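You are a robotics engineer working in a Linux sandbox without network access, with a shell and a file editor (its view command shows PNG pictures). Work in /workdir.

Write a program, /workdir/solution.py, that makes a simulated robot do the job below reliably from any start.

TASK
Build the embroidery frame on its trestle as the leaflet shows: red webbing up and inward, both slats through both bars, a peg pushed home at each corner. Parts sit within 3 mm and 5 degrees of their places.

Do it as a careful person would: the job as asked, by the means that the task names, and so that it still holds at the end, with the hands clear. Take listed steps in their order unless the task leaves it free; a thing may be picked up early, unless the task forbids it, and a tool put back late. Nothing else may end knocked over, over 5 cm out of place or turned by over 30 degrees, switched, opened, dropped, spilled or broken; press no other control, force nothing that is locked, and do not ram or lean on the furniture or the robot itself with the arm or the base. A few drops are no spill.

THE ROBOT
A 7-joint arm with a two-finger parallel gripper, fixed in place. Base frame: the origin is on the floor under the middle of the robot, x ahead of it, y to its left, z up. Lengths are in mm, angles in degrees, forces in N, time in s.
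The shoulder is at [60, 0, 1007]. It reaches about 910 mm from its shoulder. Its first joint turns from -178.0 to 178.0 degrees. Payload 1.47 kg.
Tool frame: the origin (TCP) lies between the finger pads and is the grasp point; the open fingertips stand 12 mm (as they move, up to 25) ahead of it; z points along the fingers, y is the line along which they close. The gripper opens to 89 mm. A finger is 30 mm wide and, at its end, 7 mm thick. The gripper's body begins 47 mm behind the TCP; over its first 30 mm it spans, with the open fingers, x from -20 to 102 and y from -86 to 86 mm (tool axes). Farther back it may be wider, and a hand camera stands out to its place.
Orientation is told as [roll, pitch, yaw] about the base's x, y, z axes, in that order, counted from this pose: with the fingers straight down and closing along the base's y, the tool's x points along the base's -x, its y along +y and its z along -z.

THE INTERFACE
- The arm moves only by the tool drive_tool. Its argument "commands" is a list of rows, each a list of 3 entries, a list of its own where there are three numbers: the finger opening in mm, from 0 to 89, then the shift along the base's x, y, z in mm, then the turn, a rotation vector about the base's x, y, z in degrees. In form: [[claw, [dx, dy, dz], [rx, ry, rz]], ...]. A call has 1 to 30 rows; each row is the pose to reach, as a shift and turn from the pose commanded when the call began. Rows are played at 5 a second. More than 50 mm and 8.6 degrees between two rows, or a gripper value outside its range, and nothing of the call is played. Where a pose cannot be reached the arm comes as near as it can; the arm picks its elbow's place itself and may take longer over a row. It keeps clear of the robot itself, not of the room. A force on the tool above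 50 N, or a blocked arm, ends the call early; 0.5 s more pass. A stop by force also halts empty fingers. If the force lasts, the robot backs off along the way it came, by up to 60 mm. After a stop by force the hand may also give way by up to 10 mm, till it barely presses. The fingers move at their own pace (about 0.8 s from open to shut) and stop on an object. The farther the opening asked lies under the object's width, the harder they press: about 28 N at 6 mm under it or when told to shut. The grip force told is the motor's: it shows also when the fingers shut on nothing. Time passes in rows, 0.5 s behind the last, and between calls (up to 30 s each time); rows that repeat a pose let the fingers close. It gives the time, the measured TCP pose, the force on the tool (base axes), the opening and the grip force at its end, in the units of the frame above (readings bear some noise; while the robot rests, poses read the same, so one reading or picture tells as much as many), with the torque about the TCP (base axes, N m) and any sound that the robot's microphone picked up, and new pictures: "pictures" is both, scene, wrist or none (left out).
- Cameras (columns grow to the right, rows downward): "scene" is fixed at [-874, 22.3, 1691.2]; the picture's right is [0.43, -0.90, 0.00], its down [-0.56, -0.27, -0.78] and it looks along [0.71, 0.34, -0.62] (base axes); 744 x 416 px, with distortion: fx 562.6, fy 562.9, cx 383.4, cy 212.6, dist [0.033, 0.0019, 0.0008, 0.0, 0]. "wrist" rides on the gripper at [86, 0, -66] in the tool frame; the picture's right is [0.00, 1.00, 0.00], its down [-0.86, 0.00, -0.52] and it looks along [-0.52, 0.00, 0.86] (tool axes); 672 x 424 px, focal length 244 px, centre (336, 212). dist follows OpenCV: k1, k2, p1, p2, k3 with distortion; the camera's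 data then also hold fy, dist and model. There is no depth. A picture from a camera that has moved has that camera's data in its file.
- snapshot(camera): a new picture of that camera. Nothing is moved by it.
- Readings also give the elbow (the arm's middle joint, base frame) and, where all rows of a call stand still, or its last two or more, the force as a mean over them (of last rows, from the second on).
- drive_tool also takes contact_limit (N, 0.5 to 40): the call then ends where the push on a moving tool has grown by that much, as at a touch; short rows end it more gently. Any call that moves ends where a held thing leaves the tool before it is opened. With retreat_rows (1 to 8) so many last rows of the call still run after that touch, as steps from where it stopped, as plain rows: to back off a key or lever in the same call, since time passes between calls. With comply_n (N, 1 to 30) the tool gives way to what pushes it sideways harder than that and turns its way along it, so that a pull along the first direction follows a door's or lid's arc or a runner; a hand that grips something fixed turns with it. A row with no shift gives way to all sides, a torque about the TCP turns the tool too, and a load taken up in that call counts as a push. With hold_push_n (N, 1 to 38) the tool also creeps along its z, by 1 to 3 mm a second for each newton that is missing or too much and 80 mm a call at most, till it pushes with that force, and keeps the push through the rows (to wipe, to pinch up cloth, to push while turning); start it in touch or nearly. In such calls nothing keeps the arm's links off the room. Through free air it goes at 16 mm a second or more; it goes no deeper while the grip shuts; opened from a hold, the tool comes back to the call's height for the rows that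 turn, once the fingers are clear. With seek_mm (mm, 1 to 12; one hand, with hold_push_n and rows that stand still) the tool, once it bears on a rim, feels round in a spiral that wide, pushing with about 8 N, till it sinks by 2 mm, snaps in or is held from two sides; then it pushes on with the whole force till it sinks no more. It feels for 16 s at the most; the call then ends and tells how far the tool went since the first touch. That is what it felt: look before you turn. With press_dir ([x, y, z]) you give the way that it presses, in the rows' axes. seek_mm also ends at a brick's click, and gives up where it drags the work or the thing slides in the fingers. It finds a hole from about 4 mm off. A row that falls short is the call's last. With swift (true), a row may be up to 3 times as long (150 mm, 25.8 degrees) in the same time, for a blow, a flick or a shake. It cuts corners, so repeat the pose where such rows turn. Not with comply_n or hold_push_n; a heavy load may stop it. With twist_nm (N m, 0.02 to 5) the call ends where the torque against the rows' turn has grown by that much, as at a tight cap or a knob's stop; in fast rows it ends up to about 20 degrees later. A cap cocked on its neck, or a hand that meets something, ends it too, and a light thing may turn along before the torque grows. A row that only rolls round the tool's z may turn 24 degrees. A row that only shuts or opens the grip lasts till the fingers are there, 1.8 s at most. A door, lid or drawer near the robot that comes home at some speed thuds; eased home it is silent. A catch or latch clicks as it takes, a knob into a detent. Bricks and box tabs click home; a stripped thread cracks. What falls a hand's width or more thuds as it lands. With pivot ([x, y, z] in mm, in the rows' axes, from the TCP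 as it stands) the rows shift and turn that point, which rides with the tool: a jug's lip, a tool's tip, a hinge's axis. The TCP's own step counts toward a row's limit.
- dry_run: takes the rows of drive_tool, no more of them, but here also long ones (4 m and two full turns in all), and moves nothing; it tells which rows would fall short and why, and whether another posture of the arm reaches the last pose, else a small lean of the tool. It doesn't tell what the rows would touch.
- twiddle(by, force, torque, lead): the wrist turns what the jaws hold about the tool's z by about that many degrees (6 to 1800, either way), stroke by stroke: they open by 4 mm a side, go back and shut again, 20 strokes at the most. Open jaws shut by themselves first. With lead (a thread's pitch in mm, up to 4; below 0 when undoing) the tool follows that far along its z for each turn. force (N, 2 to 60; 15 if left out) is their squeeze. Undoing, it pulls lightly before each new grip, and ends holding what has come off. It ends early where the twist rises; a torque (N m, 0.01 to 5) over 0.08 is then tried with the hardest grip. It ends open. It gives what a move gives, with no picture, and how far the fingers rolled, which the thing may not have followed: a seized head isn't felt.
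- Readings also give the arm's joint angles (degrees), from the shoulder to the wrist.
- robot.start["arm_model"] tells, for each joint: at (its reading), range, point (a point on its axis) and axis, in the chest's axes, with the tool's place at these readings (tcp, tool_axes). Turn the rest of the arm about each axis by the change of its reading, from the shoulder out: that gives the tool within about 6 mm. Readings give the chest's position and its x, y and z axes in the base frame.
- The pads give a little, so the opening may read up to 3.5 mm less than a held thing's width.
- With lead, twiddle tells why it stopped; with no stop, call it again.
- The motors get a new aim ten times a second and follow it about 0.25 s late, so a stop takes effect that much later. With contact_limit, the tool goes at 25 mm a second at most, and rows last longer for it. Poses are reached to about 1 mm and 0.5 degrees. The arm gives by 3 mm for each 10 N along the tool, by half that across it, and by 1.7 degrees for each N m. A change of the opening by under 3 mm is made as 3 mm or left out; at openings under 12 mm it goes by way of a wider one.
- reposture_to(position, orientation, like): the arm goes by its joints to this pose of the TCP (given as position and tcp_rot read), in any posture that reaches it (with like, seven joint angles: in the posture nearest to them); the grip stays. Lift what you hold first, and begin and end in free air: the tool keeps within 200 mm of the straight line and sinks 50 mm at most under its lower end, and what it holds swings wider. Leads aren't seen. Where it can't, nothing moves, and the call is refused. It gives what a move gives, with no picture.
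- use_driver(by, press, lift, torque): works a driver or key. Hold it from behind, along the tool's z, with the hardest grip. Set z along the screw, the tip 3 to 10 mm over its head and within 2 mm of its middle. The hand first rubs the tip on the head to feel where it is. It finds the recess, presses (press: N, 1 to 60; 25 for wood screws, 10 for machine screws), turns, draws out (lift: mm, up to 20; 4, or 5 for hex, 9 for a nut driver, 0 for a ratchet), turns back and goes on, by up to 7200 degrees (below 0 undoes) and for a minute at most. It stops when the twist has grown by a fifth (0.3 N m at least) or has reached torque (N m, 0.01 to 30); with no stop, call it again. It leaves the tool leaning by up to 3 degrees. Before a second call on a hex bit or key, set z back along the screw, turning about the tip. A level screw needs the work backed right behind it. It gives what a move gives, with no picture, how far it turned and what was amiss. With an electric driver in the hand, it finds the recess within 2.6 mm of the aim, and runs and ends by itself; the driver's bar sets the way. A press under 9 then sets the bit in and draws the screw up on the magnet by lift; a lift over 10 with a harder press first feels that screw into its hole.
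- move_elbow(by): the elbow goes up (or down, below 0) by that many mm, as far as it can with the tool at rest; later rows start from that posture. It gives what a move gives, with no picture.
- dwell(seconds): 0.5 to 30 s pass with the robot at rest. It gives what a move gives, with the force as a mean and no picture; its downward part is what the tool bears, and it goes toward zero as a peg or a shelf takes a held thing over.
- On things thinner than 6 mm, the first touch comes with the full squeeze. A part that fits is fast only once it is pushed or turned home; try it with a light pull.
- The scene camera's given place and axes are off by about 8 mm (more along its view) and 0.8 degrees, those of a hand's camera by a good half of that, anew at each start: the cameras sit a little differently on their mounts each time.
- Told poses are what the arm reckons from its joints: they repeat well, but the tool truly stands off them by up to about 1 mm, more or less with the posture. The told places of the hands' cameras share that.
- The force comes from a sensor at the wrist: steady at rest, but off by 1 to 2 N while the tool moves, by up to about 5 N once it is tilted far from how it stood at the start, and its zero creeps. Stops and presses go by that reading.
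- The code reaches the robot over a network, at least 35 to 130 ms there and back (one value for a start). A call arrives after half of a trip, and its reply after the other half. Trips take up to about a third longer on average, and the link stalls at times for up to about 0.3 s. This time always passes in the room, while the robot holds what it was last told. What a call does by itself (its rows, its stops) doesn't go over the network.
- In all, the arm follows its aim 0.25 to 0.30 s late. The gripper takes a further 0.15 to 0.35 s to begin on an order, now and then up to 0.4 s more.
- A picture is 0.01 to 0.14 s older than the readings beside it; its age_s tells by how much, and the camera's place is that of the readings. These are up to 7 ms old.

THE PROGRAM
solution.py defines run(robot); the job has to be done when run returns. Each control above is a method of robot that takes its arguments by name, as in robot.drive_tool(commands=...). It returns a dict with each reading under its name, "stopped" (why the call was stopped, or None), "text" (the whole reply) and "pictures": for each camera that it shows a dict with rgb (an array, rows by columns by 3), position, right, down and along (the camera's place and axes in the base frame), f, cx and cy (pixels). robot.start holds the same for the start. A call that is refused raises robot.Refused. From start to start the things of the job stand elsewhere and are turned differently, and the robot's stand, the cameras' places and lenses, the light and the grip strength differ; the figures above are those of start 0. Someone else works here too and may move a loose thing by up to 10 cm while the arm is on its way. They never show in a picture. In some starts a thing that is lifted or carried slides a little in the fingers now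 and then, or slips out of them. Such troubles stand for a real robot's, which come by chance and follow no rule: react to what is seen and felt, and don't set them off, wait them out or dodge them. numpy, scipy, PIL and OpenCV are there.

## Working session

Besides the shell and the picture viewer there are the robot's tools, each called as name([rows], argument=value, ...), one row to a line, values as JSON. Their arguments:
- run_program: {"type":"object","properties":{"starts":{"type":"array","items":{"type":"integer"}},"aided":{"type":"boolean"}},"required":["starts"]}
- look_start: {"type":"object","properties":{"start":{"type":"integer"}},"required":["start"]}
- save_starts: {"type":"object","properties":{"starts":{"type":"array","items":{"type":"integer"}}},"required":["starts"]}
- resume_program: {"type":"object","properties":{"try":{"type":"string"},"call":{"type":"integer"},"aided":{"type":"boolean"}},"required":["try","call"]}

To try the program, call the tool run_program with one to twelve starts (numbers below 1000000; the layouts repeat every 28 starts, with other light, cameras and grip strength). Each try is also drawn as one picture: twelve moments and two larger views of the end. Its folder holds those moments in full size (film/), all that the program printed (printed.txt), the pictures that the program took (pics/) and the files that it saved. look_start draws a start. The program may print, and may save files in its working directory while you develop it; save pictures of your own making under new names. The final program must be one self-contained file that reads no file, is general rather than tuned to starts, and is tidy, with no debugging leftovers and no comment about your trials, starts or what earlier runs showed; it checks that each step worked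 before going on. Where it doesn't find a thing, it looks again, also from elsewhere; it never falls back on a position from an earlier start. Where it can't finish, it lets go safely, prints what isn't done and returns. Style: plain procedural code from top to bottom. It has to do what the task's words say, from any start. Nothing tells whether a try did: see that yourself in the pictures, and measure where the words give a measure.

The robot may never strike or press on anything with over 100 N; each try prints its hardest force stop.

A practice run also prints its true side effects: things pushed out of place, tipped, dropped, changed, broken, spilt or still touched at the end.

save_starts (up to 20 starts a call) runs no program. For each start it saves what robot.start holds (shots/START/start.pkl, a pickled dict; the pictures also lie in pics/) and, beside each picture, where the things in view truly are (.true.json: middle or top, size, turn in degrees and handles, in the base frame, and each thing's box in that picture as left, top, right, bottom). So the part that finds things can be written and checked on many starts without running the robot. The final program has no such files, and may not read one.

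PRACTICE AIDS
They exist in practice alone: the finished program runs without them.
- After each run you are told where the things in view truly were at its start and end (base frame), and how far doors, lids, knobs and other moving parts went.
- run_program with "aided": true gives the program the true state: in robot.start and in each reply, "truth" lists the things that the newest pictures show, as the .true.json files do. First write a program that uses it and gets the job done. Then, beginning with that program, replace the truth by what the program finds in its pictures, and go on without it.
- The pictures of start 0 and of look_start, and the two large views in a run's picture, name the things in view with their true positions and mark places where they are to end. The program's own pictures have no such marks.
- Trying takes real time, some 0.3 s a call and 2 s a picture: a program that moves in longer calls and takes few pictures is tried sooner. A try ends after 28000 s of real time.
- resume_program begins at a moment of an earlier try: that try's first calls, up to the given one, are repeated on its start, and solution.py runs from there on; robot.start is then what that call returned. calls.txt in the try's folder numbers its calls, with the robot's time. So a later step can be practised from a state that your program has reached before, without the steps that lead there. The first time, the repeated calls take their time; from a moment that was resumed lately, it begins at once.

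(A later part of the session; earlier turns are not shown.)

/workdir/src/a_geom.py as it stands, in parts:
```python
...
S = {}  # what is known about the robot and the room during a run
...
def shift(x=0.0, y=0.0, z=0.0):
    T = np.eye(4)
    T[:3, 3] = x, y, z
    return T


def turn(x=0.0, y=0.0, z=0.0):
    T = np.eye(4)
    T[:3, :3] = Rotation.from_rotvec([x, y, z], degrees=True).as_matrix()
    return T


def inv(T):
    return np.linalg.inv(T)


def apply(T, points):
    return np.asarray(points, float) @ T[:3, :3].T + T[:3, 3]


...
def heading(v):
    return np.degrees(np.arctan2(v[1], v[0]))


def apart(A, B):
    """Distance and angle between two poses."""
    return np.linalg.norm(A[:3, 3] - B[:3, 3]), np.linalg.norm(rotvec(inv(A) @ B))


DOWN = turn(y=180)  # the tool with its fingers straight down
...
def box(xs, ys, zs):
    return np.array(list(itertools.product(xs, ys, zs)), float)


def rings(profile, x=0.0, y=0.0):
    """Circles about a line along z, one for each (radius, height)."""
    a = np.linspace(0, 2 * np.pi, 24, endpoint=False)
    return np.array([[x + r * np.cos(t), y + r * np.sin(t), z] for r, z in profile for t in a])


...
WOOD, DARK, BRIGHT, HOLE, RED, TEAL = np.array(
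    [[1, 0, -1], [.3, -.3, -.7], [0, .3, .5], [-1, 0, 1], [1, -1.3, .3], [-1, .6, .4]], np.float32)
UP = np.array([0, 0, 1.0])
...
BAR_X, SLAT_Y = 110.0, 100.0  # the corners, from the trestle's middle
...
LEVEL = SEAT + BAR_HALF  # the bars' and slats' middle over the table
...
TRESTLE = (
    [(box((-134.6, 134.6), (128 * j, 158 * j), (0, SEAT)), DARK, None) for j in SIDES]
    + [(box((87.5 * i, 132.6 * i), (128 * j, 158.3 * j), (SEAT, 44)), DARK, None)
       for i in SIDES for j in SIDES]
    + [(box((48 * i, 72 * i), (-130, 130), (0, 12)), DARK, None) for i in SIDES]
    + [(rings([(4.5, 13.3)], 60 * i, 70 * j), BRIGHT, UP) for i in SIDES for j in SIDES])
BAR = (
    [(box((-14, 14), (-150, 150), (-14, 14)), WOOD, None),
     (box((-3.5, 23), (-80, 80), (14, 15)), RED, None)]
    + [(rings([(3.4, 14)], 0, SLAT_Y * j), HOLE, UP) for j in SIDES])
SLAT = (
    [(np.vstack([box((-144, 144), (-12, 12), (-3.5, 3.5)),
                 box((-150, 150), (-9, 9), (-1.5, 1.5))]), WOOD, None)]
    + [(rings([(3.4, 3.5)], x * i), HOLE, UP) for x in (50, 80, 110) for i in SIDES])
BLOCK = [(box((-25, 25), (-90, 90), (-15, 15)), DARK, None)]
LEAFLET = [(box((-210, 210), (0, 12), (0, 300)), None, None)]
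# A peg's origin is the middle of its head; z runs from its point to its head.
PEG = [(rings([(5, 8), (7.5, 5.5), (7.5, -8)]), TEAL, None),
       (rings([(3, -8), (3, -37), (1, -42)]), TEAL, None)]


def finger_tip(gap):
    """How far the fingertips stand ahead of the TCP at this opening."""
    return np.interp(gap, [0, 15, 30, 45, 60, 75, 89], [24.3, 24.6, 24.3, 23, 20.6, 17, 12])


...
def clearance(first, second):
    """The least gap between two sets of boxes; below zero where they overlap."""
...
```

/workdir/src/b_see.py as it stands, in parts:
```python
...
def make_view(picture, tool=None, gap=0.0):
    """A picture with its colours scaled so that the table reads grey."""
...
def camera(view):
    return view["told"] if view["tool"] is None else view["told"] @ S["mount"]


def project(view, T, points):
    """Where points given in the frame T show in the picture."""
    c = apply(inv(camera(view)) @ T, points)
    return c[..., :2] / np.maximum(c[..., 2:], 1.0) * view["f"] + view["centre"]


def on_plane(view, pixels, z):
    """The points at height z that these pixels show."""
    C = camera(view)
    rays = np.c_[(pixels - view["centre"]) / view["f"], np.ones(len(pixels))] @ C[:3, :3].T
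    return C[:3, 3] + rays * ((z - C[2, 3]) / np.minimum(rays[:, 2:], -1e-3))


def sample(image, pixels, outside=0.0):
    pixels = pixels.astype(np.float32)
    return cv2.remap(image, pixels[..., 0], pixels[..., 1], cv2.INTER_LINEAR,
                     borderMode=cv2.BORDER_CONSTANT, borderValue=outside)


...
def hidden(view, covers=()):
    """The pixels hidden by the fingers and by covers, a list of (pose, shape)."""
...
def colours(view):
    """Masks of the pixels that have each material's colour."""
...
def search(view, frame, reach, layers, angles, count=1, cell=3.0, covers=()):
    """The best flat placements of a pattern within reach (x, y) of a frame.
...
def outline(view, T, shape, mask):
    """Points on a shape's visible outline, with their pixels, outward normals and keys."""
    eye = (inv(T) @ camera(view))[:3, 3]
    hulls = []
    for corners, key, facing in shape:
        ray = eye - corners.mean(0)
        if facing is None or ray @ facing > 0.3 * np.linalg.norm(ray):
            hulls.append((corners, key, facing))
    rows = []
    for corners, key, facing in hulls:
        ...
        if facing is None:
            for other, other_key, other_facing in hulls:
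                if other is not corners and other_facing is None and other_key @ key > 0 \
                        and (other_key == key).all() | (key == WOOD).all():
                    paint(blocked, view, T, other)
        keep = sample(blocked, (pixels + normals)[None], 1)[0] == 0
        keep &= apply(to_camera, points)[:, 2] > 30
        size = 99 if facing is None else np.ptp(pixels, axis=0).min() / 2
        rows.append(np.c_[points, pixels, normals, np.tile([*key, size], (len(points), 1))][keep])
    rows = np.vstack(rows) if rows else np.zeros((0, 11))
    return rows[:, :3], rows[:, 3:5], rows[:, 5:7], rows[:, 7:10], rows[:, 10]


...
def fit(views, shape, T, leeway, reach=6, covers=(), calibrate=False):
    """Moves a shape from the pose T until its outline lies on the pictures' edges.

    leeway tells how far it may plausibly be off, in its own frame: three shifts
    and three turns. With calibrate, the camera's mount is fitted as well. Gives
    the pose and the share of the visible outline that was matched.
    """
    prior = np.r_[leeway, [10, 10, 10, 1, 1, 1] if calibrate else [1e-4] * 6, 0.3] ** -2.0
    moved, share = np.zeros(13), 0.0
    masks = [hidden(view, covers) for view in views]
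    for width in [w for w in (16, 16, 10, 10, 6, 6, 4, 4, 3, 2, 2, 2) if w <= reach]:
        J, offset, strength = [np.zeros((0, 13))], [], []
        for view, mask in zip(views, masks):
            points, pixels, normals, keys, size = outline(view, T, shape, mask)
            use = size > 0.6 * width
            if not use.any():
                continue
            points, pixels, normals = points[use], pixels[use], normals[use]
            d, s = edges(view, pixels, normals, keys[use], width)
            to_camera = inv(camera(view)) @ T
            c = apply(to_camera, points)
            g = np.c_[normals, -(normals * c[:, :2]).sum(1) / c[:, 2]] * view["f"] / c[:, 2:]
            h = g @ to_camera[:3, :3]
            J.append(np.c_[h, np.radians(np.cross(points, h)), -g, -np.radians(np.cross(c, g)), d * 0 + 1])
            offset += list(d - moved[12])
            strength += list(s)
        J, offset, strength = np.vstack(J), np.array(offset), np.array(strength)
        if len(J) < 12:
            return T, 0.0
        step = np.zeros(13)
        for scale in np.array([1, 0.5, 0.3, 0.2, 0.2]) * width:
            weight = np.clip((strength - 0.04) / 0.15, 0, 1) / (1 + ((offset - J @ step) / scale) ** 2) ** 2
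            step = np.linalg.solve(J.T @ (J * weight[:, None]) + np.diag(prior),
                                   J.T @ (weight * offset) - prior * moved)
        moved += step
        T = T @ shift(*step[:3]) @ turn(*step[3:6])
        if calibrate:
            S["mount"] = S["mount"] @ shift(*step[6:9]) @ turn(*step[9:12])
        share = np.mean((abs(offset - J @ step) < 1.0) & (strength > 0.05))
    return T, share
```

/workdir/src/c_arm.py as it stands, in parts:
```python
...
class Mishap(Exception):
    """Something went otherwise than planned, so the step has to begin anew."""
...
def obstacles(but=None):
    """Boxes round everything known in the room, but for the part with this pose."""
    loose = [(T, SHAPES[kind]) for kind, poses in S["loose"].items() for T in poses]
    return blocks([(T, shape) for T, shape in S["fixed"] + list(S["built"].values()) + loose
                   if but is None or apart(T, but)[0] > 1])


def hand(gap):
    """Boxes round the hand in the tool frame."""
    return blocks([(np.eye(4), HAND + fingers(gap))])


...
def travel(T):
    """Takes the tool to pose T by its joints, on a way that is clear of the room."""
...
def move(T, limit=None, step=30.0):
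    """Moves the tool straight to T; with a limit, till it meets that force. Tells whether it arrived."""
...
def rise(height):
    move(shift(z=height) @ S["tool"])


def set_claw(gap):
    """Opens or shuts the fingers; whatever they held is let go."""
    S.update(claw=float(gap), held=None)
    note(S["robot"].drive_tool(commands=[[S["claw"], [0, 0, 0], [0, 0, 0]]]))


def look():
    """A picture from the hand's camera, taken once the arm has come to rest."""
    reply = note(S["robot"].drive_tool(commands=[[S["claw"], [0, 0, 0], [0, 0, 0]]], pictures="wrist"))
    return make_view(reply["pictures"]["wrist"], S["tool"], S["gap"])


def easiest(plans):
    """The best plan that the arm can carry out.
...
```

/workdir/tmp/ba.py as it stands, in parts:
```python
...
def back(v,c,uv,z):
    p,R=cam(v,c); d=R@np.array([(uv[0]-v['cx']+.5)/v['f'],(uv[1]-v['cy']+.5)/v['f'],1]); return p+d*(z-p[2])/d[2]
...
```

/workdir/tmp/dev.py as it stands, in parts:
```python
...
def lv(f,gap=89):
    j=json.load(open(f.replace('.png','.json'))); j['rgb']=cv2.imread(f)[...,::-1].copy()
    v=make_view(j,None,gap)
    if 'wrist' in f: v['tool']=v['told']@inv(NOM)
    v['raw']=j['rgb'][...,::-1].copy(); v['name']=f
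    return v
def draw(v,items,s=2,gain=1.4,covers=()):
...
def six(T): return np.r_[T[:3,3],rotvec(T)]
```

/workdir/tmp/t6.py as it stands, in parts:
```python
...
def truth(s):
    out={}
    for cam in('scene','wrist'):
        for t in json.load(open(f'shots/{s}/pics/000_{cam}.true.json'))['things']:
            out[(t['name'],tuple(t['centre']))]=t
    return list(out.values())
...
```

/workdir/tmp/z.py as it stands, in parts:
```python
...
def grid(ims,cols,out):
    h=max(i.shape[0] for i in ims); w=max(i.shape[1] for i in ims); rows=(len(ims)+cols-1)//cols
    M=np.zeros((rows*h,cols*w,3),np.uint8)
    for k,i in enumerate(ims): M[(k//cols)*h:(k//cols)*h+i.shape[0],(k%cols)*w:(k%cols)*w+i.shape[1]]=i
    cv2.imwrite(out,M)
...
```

```bash
cd /workdir; python3 - <<'E'
s=open('src/a_geom.py').read()
s=s.replace('''       (rings([(3, -8), (3, -37), (1, -42)]), TEAL, None)]
''','''       (rings([(3, -8), (3, -37), (1, -42)]), TEAL, None)]
SHAPES = {"bar": BAR, "slat": SLAT, "peg": PEG, "block": BLOCK}
''')
s=s.replace('''    + [(rings([(3.4, 14)], 0, SLAT_Y * j), HOLE, UP) for j in SIDES])''','''    + [(rings([(3.4, 14)], 0, SLAT_Y * j), HOLE, UP) for j in SIDES]
    + [(box([14 * i], SLAT_Y * j + np.array([-12.5, 12.5]), (-4, 4)), HOLE, np.array([i, 0, 0]))
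       for i in SIDES for j in SIDES])''')
open('src/a_geom.py','w').write(s)
s=open('src/b_see.py').read()
s=s.replace('''        rows.append(np.c_[points, pixels, normals, np.tile([*key, size], (len(points), 1))][keep])
    rows = np.vstack(rows) if rows else np.zeros((0, 11))
    return rows[:, :3], rows[:, 3:5], rows[:, 5:7], rows[:, 7:10], rows[:, 10]''','''        rows.append(np.c_[points, pixels, normals, np.tile([*key, size, len(rows)], (len(points), 1))][keep])
    rows = np.vstack(rows) if rows else np.zeros((0, 12))
    return rows[:, :3], rows[:, 3:5], rows[:, 5:7], rows[:, 7:10], rows[:, 10], rows[:, 11]''')
s=s.replace('''with their pixels, outward normals and keys."""''','''with their pixels, outward normals, keys, sizes and pieces."""''')
s=s.replace("J, offset, strength = [np.zeros((0, 13))], [], []","J, offset, strength, piece = [np.zeros((0, 13))], [], [], []")
s=s.replace("points, pixels, normals, keys, size = outline(view, T, shape, mask)","points, pixels, normals, keys, size, pieces = outline(view, T, shape, mask)")
s=s.replace('''            strength += list(s)
        J, offset, strength = np.vstack(J), np.array(offset), np.array(strength)''','''            strength += list(s)
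            piece += list(pieces[use])
        J, offset, strength, piece = np.vstack(J), np.array(offset), np.array(strength), np.array(piece, int)''')
s=s.replace('''        share = np.mean((abs(offset - J @ step) < 1.0) & (strength > 0.05))''','''        share = np.average((abs(offset - J @ step) < 1.2) & (strength > 0.05),
                           weights=1 / np.maximum(np.bincount(piece)[piece], 24))''')
s=s.replace("the pose and the share of the visible outline that was matched.","the pose and the share of the visible outline that was matched, with small\n    pieces counting as much as large ones.")
open('src/b_see.py','w').write(s)
E
cat > src/d_find.py <<'E'


# ---------------------------------------------------------------- looking round

TRESTLE_PATTERN = [
    ("dark", 25, [((-132, 132), (128 * j, 158 * j), 1) for j in SIDES]
     + [((-132, 132), (165 * j, 185 * j), -0.5) for j in SIDES]),
    ("dark", 8, [((48 * i, 72 * i), (-128, 128), 1) for i in SIDES] + [((-40, 40), (-110, 110), -0.5)])]
# For each kind of part: its pattern, the angles to try, and the heights at which its middle may lie.
PATTERNS = {
    "bar": ([("pale", 28, [((-14, 14), (-150, 150), 1), ((-3, 14), (-80, 80), -1)]
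              + [((-14, 14), (155 * j, 175 * j), -1) for j in SIDES]),
             ("red", 29, [((-3, 23), (-80, 80), 1)])], np.arange(0, 360, 3), [14]),
    "slat": ([("pale", 15, [((-150, 150), (-12, 12), 1)]
               + [((-150, 150), (17 * j, 29 * j), -0.7) for j in SIDES])], np.arange(0, 180, 3), [15.5, 3.5]),
    "block": ([("dark", 25, [((-25, 25), (-90, 90), 1)]
                + [((42 * i, 55 * i), (-90, 90), -1) for i in SIDES])], np.arange(0, 180, 5), [15])}
# Places of the camera over the trestle's frame from which all of the table is seen.
LOOKOUTS = [(30, -90, 480), (330, -60, 380), (-250, -60, 400), (440, 20, 300), (0, 0, 330), (250, 80, 300)]


def tool_pose(point, yaw, tilt=0.0):
    """The tool at a point, with its camera toward the heading yaw and raised by tilt."""
    return shift(*point) @ turn(z=yaw - 180) @ turn(y=tilt) @ DOWN


def bearing(point):
    return heading(point[:3] - S["arm"]["point"][0])


def look_from(eye, yaw=None):
    """Takes a picture downward from this point."""
    yaw = bearing(eye) if yaw is None else yaw
    room, own, plans = obstacles(), hand(S["gap"]), []
    for tilt, aside in itertools.product((31, 20, 8), (0, -30, 30, -60, 60)):
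        T = tool_pose(eye, yaw + aside, tilt) @ shift(*-S["lens"])
        if clearance(T @ own, room) > 20:
            plans.append(((31 - tilt) / 10 + abs(aside) / 40, [T], T))
    T = easiest(plans)[1]
    if T is None:
        raise Mishap("the camera can't get to its viewpoint")
    travel(T)
    return look()


def find_leaflet(view):
    """The leaflet, standing on its lower edge and leaning back."""
    paper = cv2.morphologyEx(colours(view)["paper"].astype(np.uint8), cv2.MORPH_OPEN, np.ones((3, 3)))
    paper = cv2.morphologyEx(paper, cv2.MORPH_CLOSE, np.ones((7, 7)))
    v, u = np.indices(paper.shape).reshape(2, -1)
    place = apply(inv(S["frame"]), on_plane(view, np.c_[u, v], S["frame"][2, 3])).reshape(*paper.shape, 3)
    paper[(place[..., 1] < 100) | (abs(place[..., 0]) > 550)] = 0
    patches = cv2.findContours(paper, cv2.RETR_EXTERNAL, cv2.CHAIN_APPROX_SIMPLE)[0]
    for patch in sorted(patches, key=cv2.contourArea)[-1:]:
        u, v = cv2.approxPolyDP(cv2.convexHull(patch), 5, True)[:, 0].T
        corners = place[v, u]
        for a, b in sorted(zip(corners, np.roll(corners, 1, 0)), key=lambda edge: edge[0][1] + edge[1][1]):
            if 360 < np.linalg.norm(a - b) < 460 and abs(a - b)[0] > abs(a - b)[1]:
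                return S["frame"] @ shift(*(a + b) / 2) @ turn(z=(heading(a - b) + 90) % 180 - 90) @ turn(x=-26)
    return None


def find_trestle():
    """Finds the trestle and the leaflet, and learns how the camera sits on the hand."""
    shoulder = S["arm"]["point"][0]
    table = shoulder[2] - 267  # a first guess: level with the robot's foot
    S["fixed"] = [(np.eye(4), BODY), (shift(z=table), TABLE)]
    scene = make_view(S["robot"].start["pictures"]["scene"])
    v, u = np.nonzero(colours(scene)["red"] | colours(scene)["pale"])
    points = on_plane(scene, np.c_[u, v], table + 20)
    points = points[np.linalg.norm(points - shoulder, axis=1) < 900]
    toward = bearing(np.median(points, axis=0) if len(points) else S["tool"][:3, 3])
    for aside in (0, 35, -35, -75, 70):
        ahead = shift(shoulder[0], shoulder[1], table) @ turn(z=np.clip(toward + aside, -60, 110) - 90)
        views = [look_from(apply(ahead, [0, 450, 480]))]
        score, T = search(views[0], ahead @ shift(y=530), (400, 300), TRESTLE_PATTERN,
                          np.arange(-90, 90, 3), cell=5)[0]
        T, share = fit(views, TRESTLE, T, [10, 10, 20, 0.1, 0.1, 3], reach=10)
        if score > 0.6 and share > 0.5:
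            break
    else:
        raise Mishap("the trestle is nowhere to be seen")
    S["frame"] = T = T @ turn(z=180 if apply(inv(T), shoulder)[1] > 0 else 0)
    yaw = heading(T[:3, 0])
    views.append(look_from(apply(T, LOOKOUTS[0]), yaw + 90))
    leaflet = find_leaflet(views[-1])
    # A leaflet that isn't made out is given all the room behind the trestle.
    leaflets = [T @ shift(x, 160) @ turn(x=-26) for x in (-100, 60)] if leaflet is None else [leaflet]
    S["fixed"] = [(np.eye(4), BODY), (T, TABLE), (T, TRESTLE)] + [(pose, LEAFLET) for pose in leaflets]
    set_claw(0)
    for point, side in (((-10, -10, 170), 180), ((10, -10, 150), 0), ((0, 0, 110), 90)):
        travel(S["frame"] @ tool_pose(point, side))
        views.append(look())
        T, share = fit(views, TRESTLE, T, [10, 10, 15, 0.02, 0.02, 3], reach=16, calibrate=True)
        S["frame"] = T
    # A light touch between the rails tells the table's height.
    move(T @ tool_pose((0, 0, finger_tip(0) + 12), 90))
    views.append(look())
    if move(shift(z=-30) @ S["tool"], limit=3, step=1.5):
        raise Mishap("the table isn't where it seems to be")
    T = shift(z=S["tool"][2, 3] - finger_tip(0) - T[2, 3]) @ T
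    rise(110)
    T, share = fit(views, TRESTLE, T, [3, 3, 0.02, 0.02, 0.02, 1], reach=10, calibrate=True)
    if share < 0.6:
        raise Mishap("the trestle's place isn't certain")
    S["frame"] = T
    S["fixed"][1:3] = [(T, TABLE), (T, TRESTLE)]


def find_parts(view, kind):
    """The loose bars, slats or blocks that a picture shows."""
    layers, angles, heights = PATTERNS[kind]
    taken = S["fixed"][3:] + list(S["built"].values()) + (S["fixed"][2:3] if kind == "block" else [])
    found = []
    for score, T in search(view, S["frame"] @ shift(x=60), (560, 280), layers, angles, 3, 4.0, taken):
        if score < 0.55:
            break
        fits = [fit([view], SHAPES[kind], T @ shift(z=z), [8, 8, 1, 0.3, 0.3, 3], reach=6) for z in heights]
        T, share = max(fits, key=lambda result: result[1])
        if share > 0.45 and all(apart(T, other)[0] > 20 for other in found):
            found.append(T)
    return found


def find_pegs(view):
    """The loose pegs that a picture shows, lying or standing in their block."""
    teal = colours(view)["teal"] & (hidden(view, S["fixed"][3:]) == 0)
    teal, table, found = teal.astype(np.uint8), S["frame"][2, 3], []
    holes = [apply(T, [0, y, 32]) for T in S["loose"]["block"] for y in (-67.5, -22.5, 22.5, 67.5)]
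    corners = apply(S["frame"], box((-BAR_X, BAR_X), (-SLAT_Y, SLAT_Y), [LEVEL + 22, LEVEL + 38]))
    for _ in range(12):
        depth = cv2.GaussianBlur(cv2.distanceTransform(teal, cv2.DIST_L2, 5), (0, 0), 1)
        pixel = np.array(np.unravel_index(depth.argmax(), depth.shape)[::-1])
        head = on_plane(view, pixel[None], table + 7.5)[0]
        scale = view["f"] / apply(inv(camera(view)), head)[2]
        if depth.max() < max(0.9, 2.5 * scale):
            break
        standing = [hole for hole in holes if np.linalg.norm(project(view, np.eye(4), hole) - pixel) < 9 * scale]
        if standing:
            T = shift(*standing[0])
        else:
            poses = [shift(*head) @ turn(z=yaw) @ turn(x=90) for yaw in range(0, 360, 8)]
            shaft = np.outer(np.linspace(-36, -10, 12), UP)
            soft = cv2.GaussianBlur(teal.astype(np.float32), (0, 0), 1.5 * scale)
            T = max(poses, key=lambda pose: sample(soft, project(view, pose, shaft)[None]).sum())
        x, y, _ = apply(inv(S["frame"]), head)
        in_frame = np.linalg.norm(project(view, np.eye(4), corners) - pixel, axis=1).min() < 14 * scale
        if depth.max() < 12 * scale and abs(x) < 620 and -215 < y < 330 and not in_frame:
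            found.append(fit([view], PEG, T, peg_leeway(T), reach=4))
        teal[hidden(view, [(T, PEG)]) > 0] = 0
        cv2.circle(teal, pixel.tolist(), int(1.5 * depth.max()) + 2, 0, -1)
    return [T for T, share in sorted(found, key=lambda result: -result[1]) if share > 0.3]


def peg_leeway(T):
    """How far a resting peg may be off, in its own frame."""
    return [3, 3, 1, 2, 2, 0.01] if T[2, 2] > 0.7 else [3, 0.3, 3, 1, 10, 0.01]


def survey(kind):
    """Looks over the table, from one place after another, till a loose part of this kind is seen."""
    set_claw(89)
    for eye in LOOKOUTS[kind == "peg":] + LOOKOUTS[:kind == "peg"]:
        view = look_from(apply(S["frame"], eye), heading(S["frame"][:3, 1]))
        S["loose"]["block"] = find_parts(view, "block")[:1] or S["loose"]["block"]
        S["loose"]["peg"] = find_pegs(view)
        if kind != "peg":
            S["loose"][kind] = find_parts(view, kind)
        if S["loose"][kind]:
            return S["loose"][kind]
    raise Mishap("no loose %s is to be seen" % kind)
E
python3 - <<'E'
s=open('/workdir/src/a_geom.py').read()
s=s.replace('''LEAFLET = [''','''TABLE = [(box((-1500, 1500), (-1500, 1500), (-100, 0)), None, None)]
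LEAFLET = [''')
open('/workdir/src/a_geom.py','w').write(s)
E
cat > tmp/t9.py <<'E'
__name__='x'
exec(open('/workdir/tmp/t6.py').read())
ims=[]
for s in range(1,13):
    V=[lv(f) for f in sorted(glob.glob(f'runs/005_start{s}/pics/*wrist.png'))[1:]]
    S['mount']=np.eye(4); t0=time.time()
    c=on_plane(V[0],np.array([[336,212.]]),740)[0]
    sc,T=search(V[0],shift(*c),(250,250),TRESTLE_PATTERN,np.arange(-90,90,3),cell=5)[0]
    T,sh=fit(V[:1],TRESTLE,T,[10,10,15,.1,.1,3],reach=10)
    S['frame']=T; L=find_leaflet(V[0])
    T,sh=fit(V[:4],TRESTLE,T,[10,10,15,.02,.02,3],reach=16,calibrate=True)
    T[2,3]=740.3; T,sh=fit(V[:4],TRESTLE,T,[3,3,.02,.02,.02,1],reach=10,calibrate=True)
    S.update(frame=T,built={},loose={'block':[]},fixed=[(np.eye(4),BODY),(T,TABLE),(T,TRESTLE)]+([(L,LEAFLET)] if L is not None else []))
    t0=time.time()
    out={k:find_parts(V[0],k) for k in('block','bar','slat')}; S['loose'].update(out); out['peg']=find_pegs(V[0])
    th=truth(s); txt=''
    for k,ps in out.items():
        for P in ps:
            c=apply(P,{'bar':[4.5,0,0],'peg':[0,0,-17]}.get(k,[0,0,0]))
            cand=[np.linalg.norm(c-t['centre']) for t in th if t['name'].endswith(k)]
            txt+=f' {k[:2]}{min(cand):.0f}' if cand else f' {k[:2]}?'
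    print(s,round(sh,2),None if L is None else six(inv(T)@L)[[0,1,5]].round(0),txt,round(time.time()-t0,1))
    im=draw(V[0],[(P,SHAPES[k]) for k,ps in out.items() for P in ps],s=1)
    if L is not None: cv2.polylines(im,[cv2.convexHull(project(V[0],L,LEAFLET[0][0]).astype(np.int32))],True,(0,0,255))
    ims.append(im[:330])
grid(ims,3,'tmp/a.png')
E
python3 tmp/t9.py
```

```text
1 0.95 [-99. 191.   2.]  bl3 ba3 ba3 sl1 sl1 pe5 pe5 pe2 pe6 0.7
2 0.95 [-112.  204.    5.]  bl2 ba2 ba2 sl3 sl2 pe3 pe3 pe2 0.7
3 0.96 [-34. 208.   9.]  bl2 ba2 ba2 sl2 sl15 pe3 pe1 pe3 0.8
4 0.98 [-113.  210.    0.]  bl? ba3 ba2 sl2 sl3 pe6 pe6 pe7 0.8
5 0.97 [ -7. 269.  -9.]  bl2 ba1 ba1 sl3 sl3 pe3 pe3 pe2 0.8
6 0.99 None  bl? ba2 ba2 sl1 sl1 pe2 pe2 pe1 0.8
7 0.94 [-80. 259.  -0.]  bl? ba1 ba1 sl1 sl16 pe2 pe2 0.9
8 0.98 [-125.  231.   -2.]  bl? ba2 ba2 sl3 sl3 pe2 pe4 pe3 pe1 0.9
9 0.97 [ 98. 259.   1.]  bl? ba3 ba2 sl1 sl1 pe3 pe1 pe3 pe2 0.9
10 1.0 [-79. 241.  16.]  bl2 ba2 ba1 sl3 pe4 pe5 0.8
11 0.99 [ 16. 225.  -0.]  bl? ba1 ba2 sl1 sl1 pe3 pe4 pe4 0.8
12 0.98 [-118.  216.   -8.]  bl? ba1 ba1 sl1 sl1 pe1 pe3 pe4 0.8
```

View /workdir/tmp/a.png

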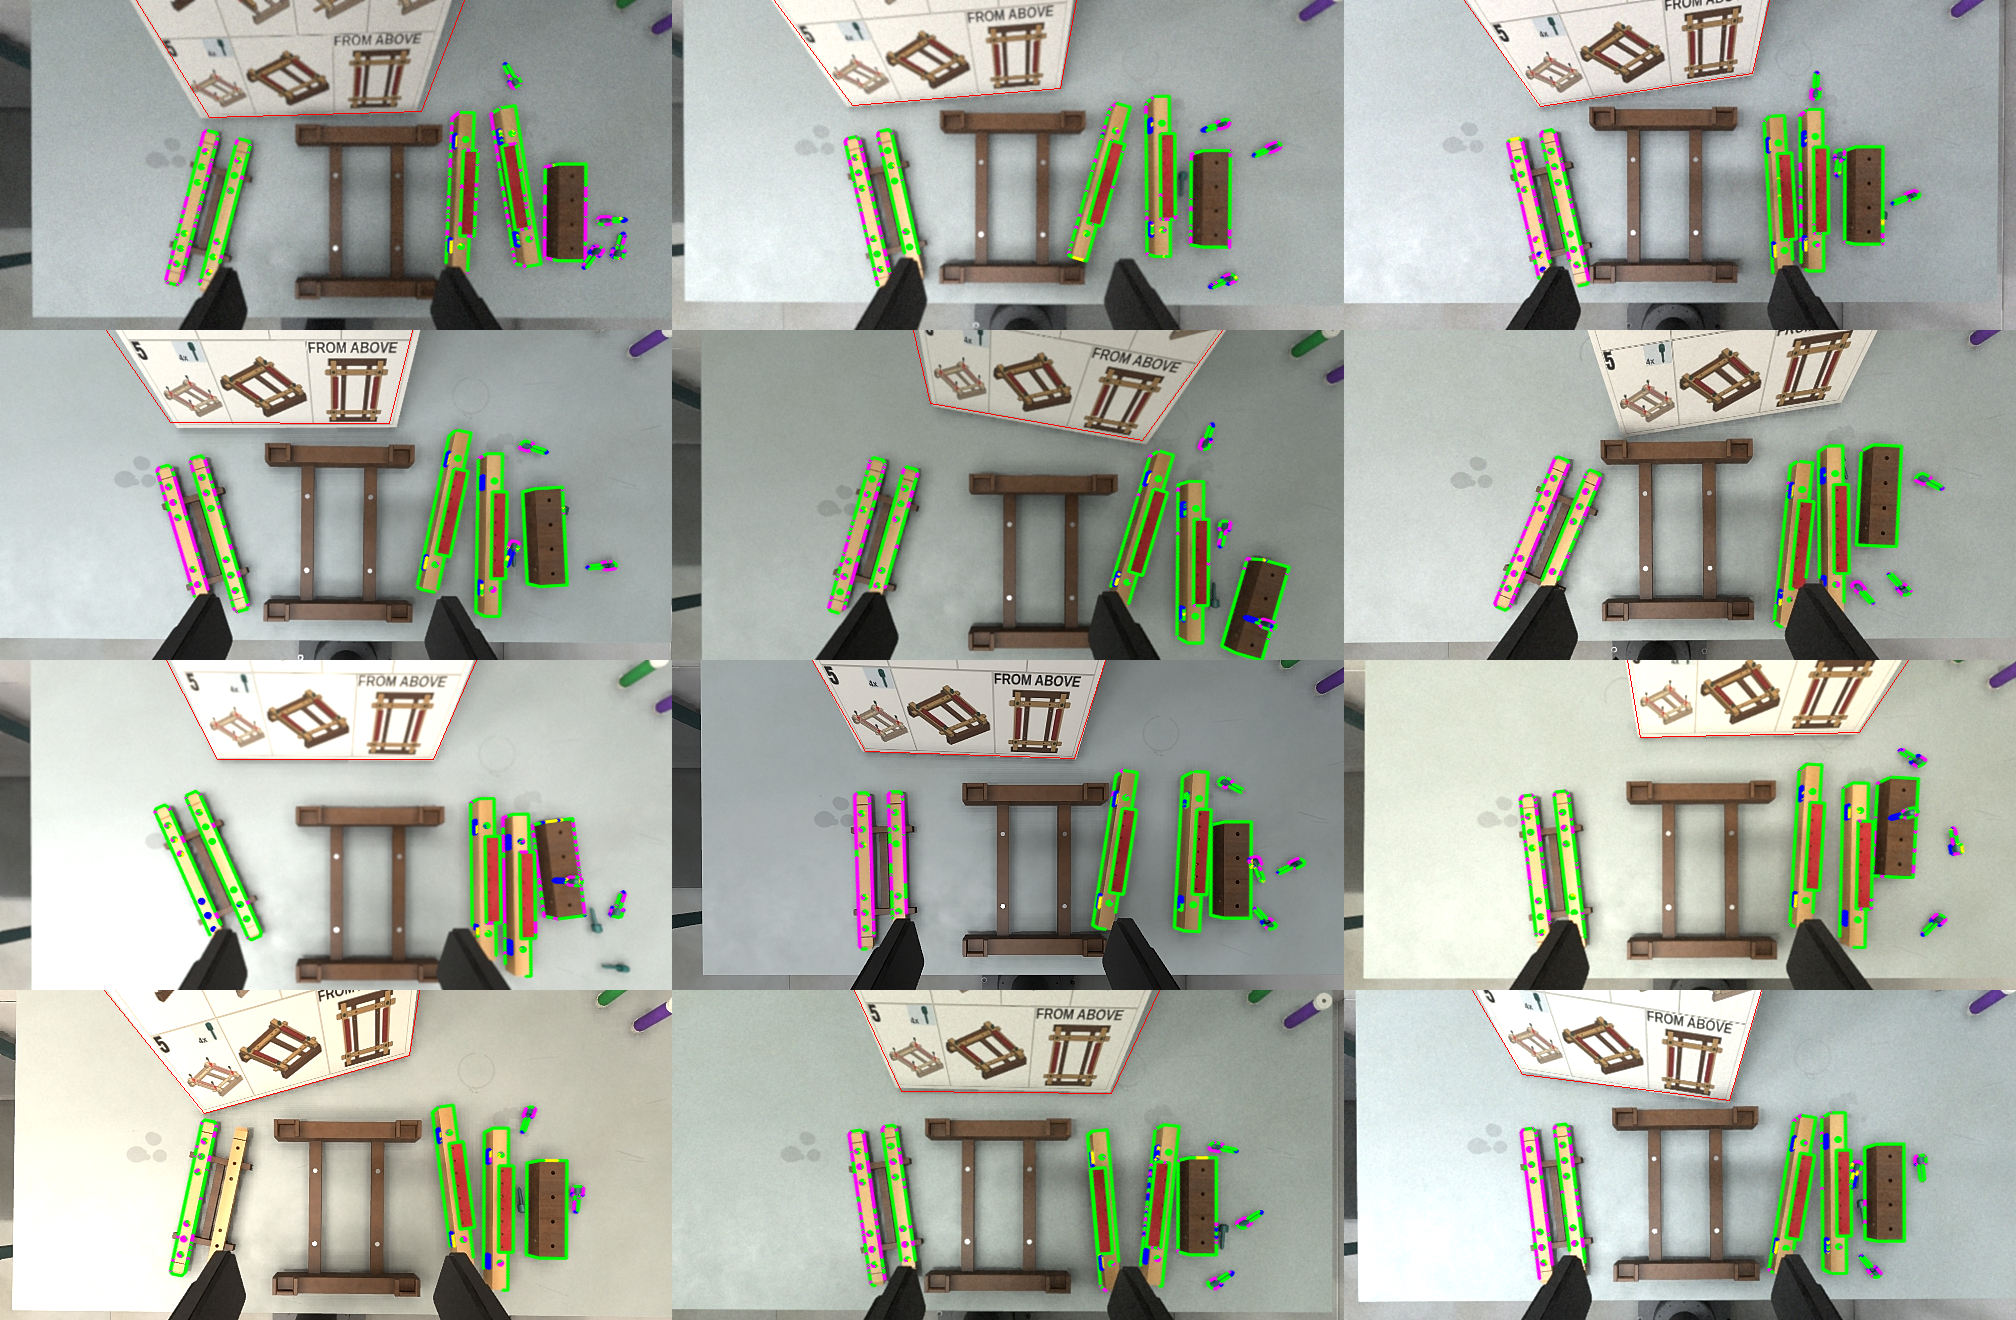

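```bash
cd /workdir; cat > tmp/t10.py <<'E'
__name__='x'
exec(open('/workdir/tmp/t6.py').read())
ims=[]
for s in range(1,13):
    v=lv(sorted(glob.glob(f'runs/005_start{s}/pics/*wrist.png'))[1])
    r,g,b=cv2.split(cv2.GaussianBlur(v['rgb'],(0,0),.8)+.02)
    t=(g+b)/2/r
    teal=(g>1.3*r)&(b>1.2*r)&(b<1.35*g)&(g-r>.05)
    red=r>2.2*g
    wood=(r>1.22*b)&(r>1.04*g)&(r-b>.07)&~red
    im=np.zeros(r.shape+(3,),np.uint8)+40
    paper=(r>1.03*b)&(b>.9)&~wood
    im[paper]=(255,255,255); im[wood&(g>.78)]=(100,200,255); im[wood&(g<=.78)]=(30,70,120); im[red&(r>.3)]=(0,0,255); im[teal]=(255,255,0)
    ims.append(im[:330])
    if s in(2,5,7,10):
        for t in truth(s):
            if t['name']=='corner peg':
                T=shift(*t['centre'])@turn(z=t['yaw'])@turn(x=t['tilt'])@shift(z=17)
                u=project(v,T,[0,0,0]).round().astype(int); w=(slice(u[1]-5,u[1]+6),slice(u[0]-5,u[0]+6))
                i=np.unravel_index((g-r)[w].argmax(),(11,11)); print(s,np.array([r[w][i],g[w][i],b[w][i]]),end=' ')
        print()
grid(ims,3,'tmp/a.png')
E
python3 tmp/t10.py
```

```text
2 [0.27 0.55 0.54] 2 [0.3  0.52 0.51] 2 [0.26 0.54 0.53] 2 [0.27 0.54 0.53] 
5 [0.32 0.53 0.53] 5 [0.34 0.64 0.64] 5 [0.32 0.61 0.61] 5 [0.25 0.57 0.57] 
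7 [0.32 0.61 0.6 ] 7 [0.41 0.69 0.68] 7 [0.43 0.69 0.68] 7 [0.43 0.7  0.69] 
10 [0.14 0.14 0.12] 10 [0.43 0.65 0.65] 10 [0.48 0.66 0.66] 10 [0.28 0.6  0.58] 
```

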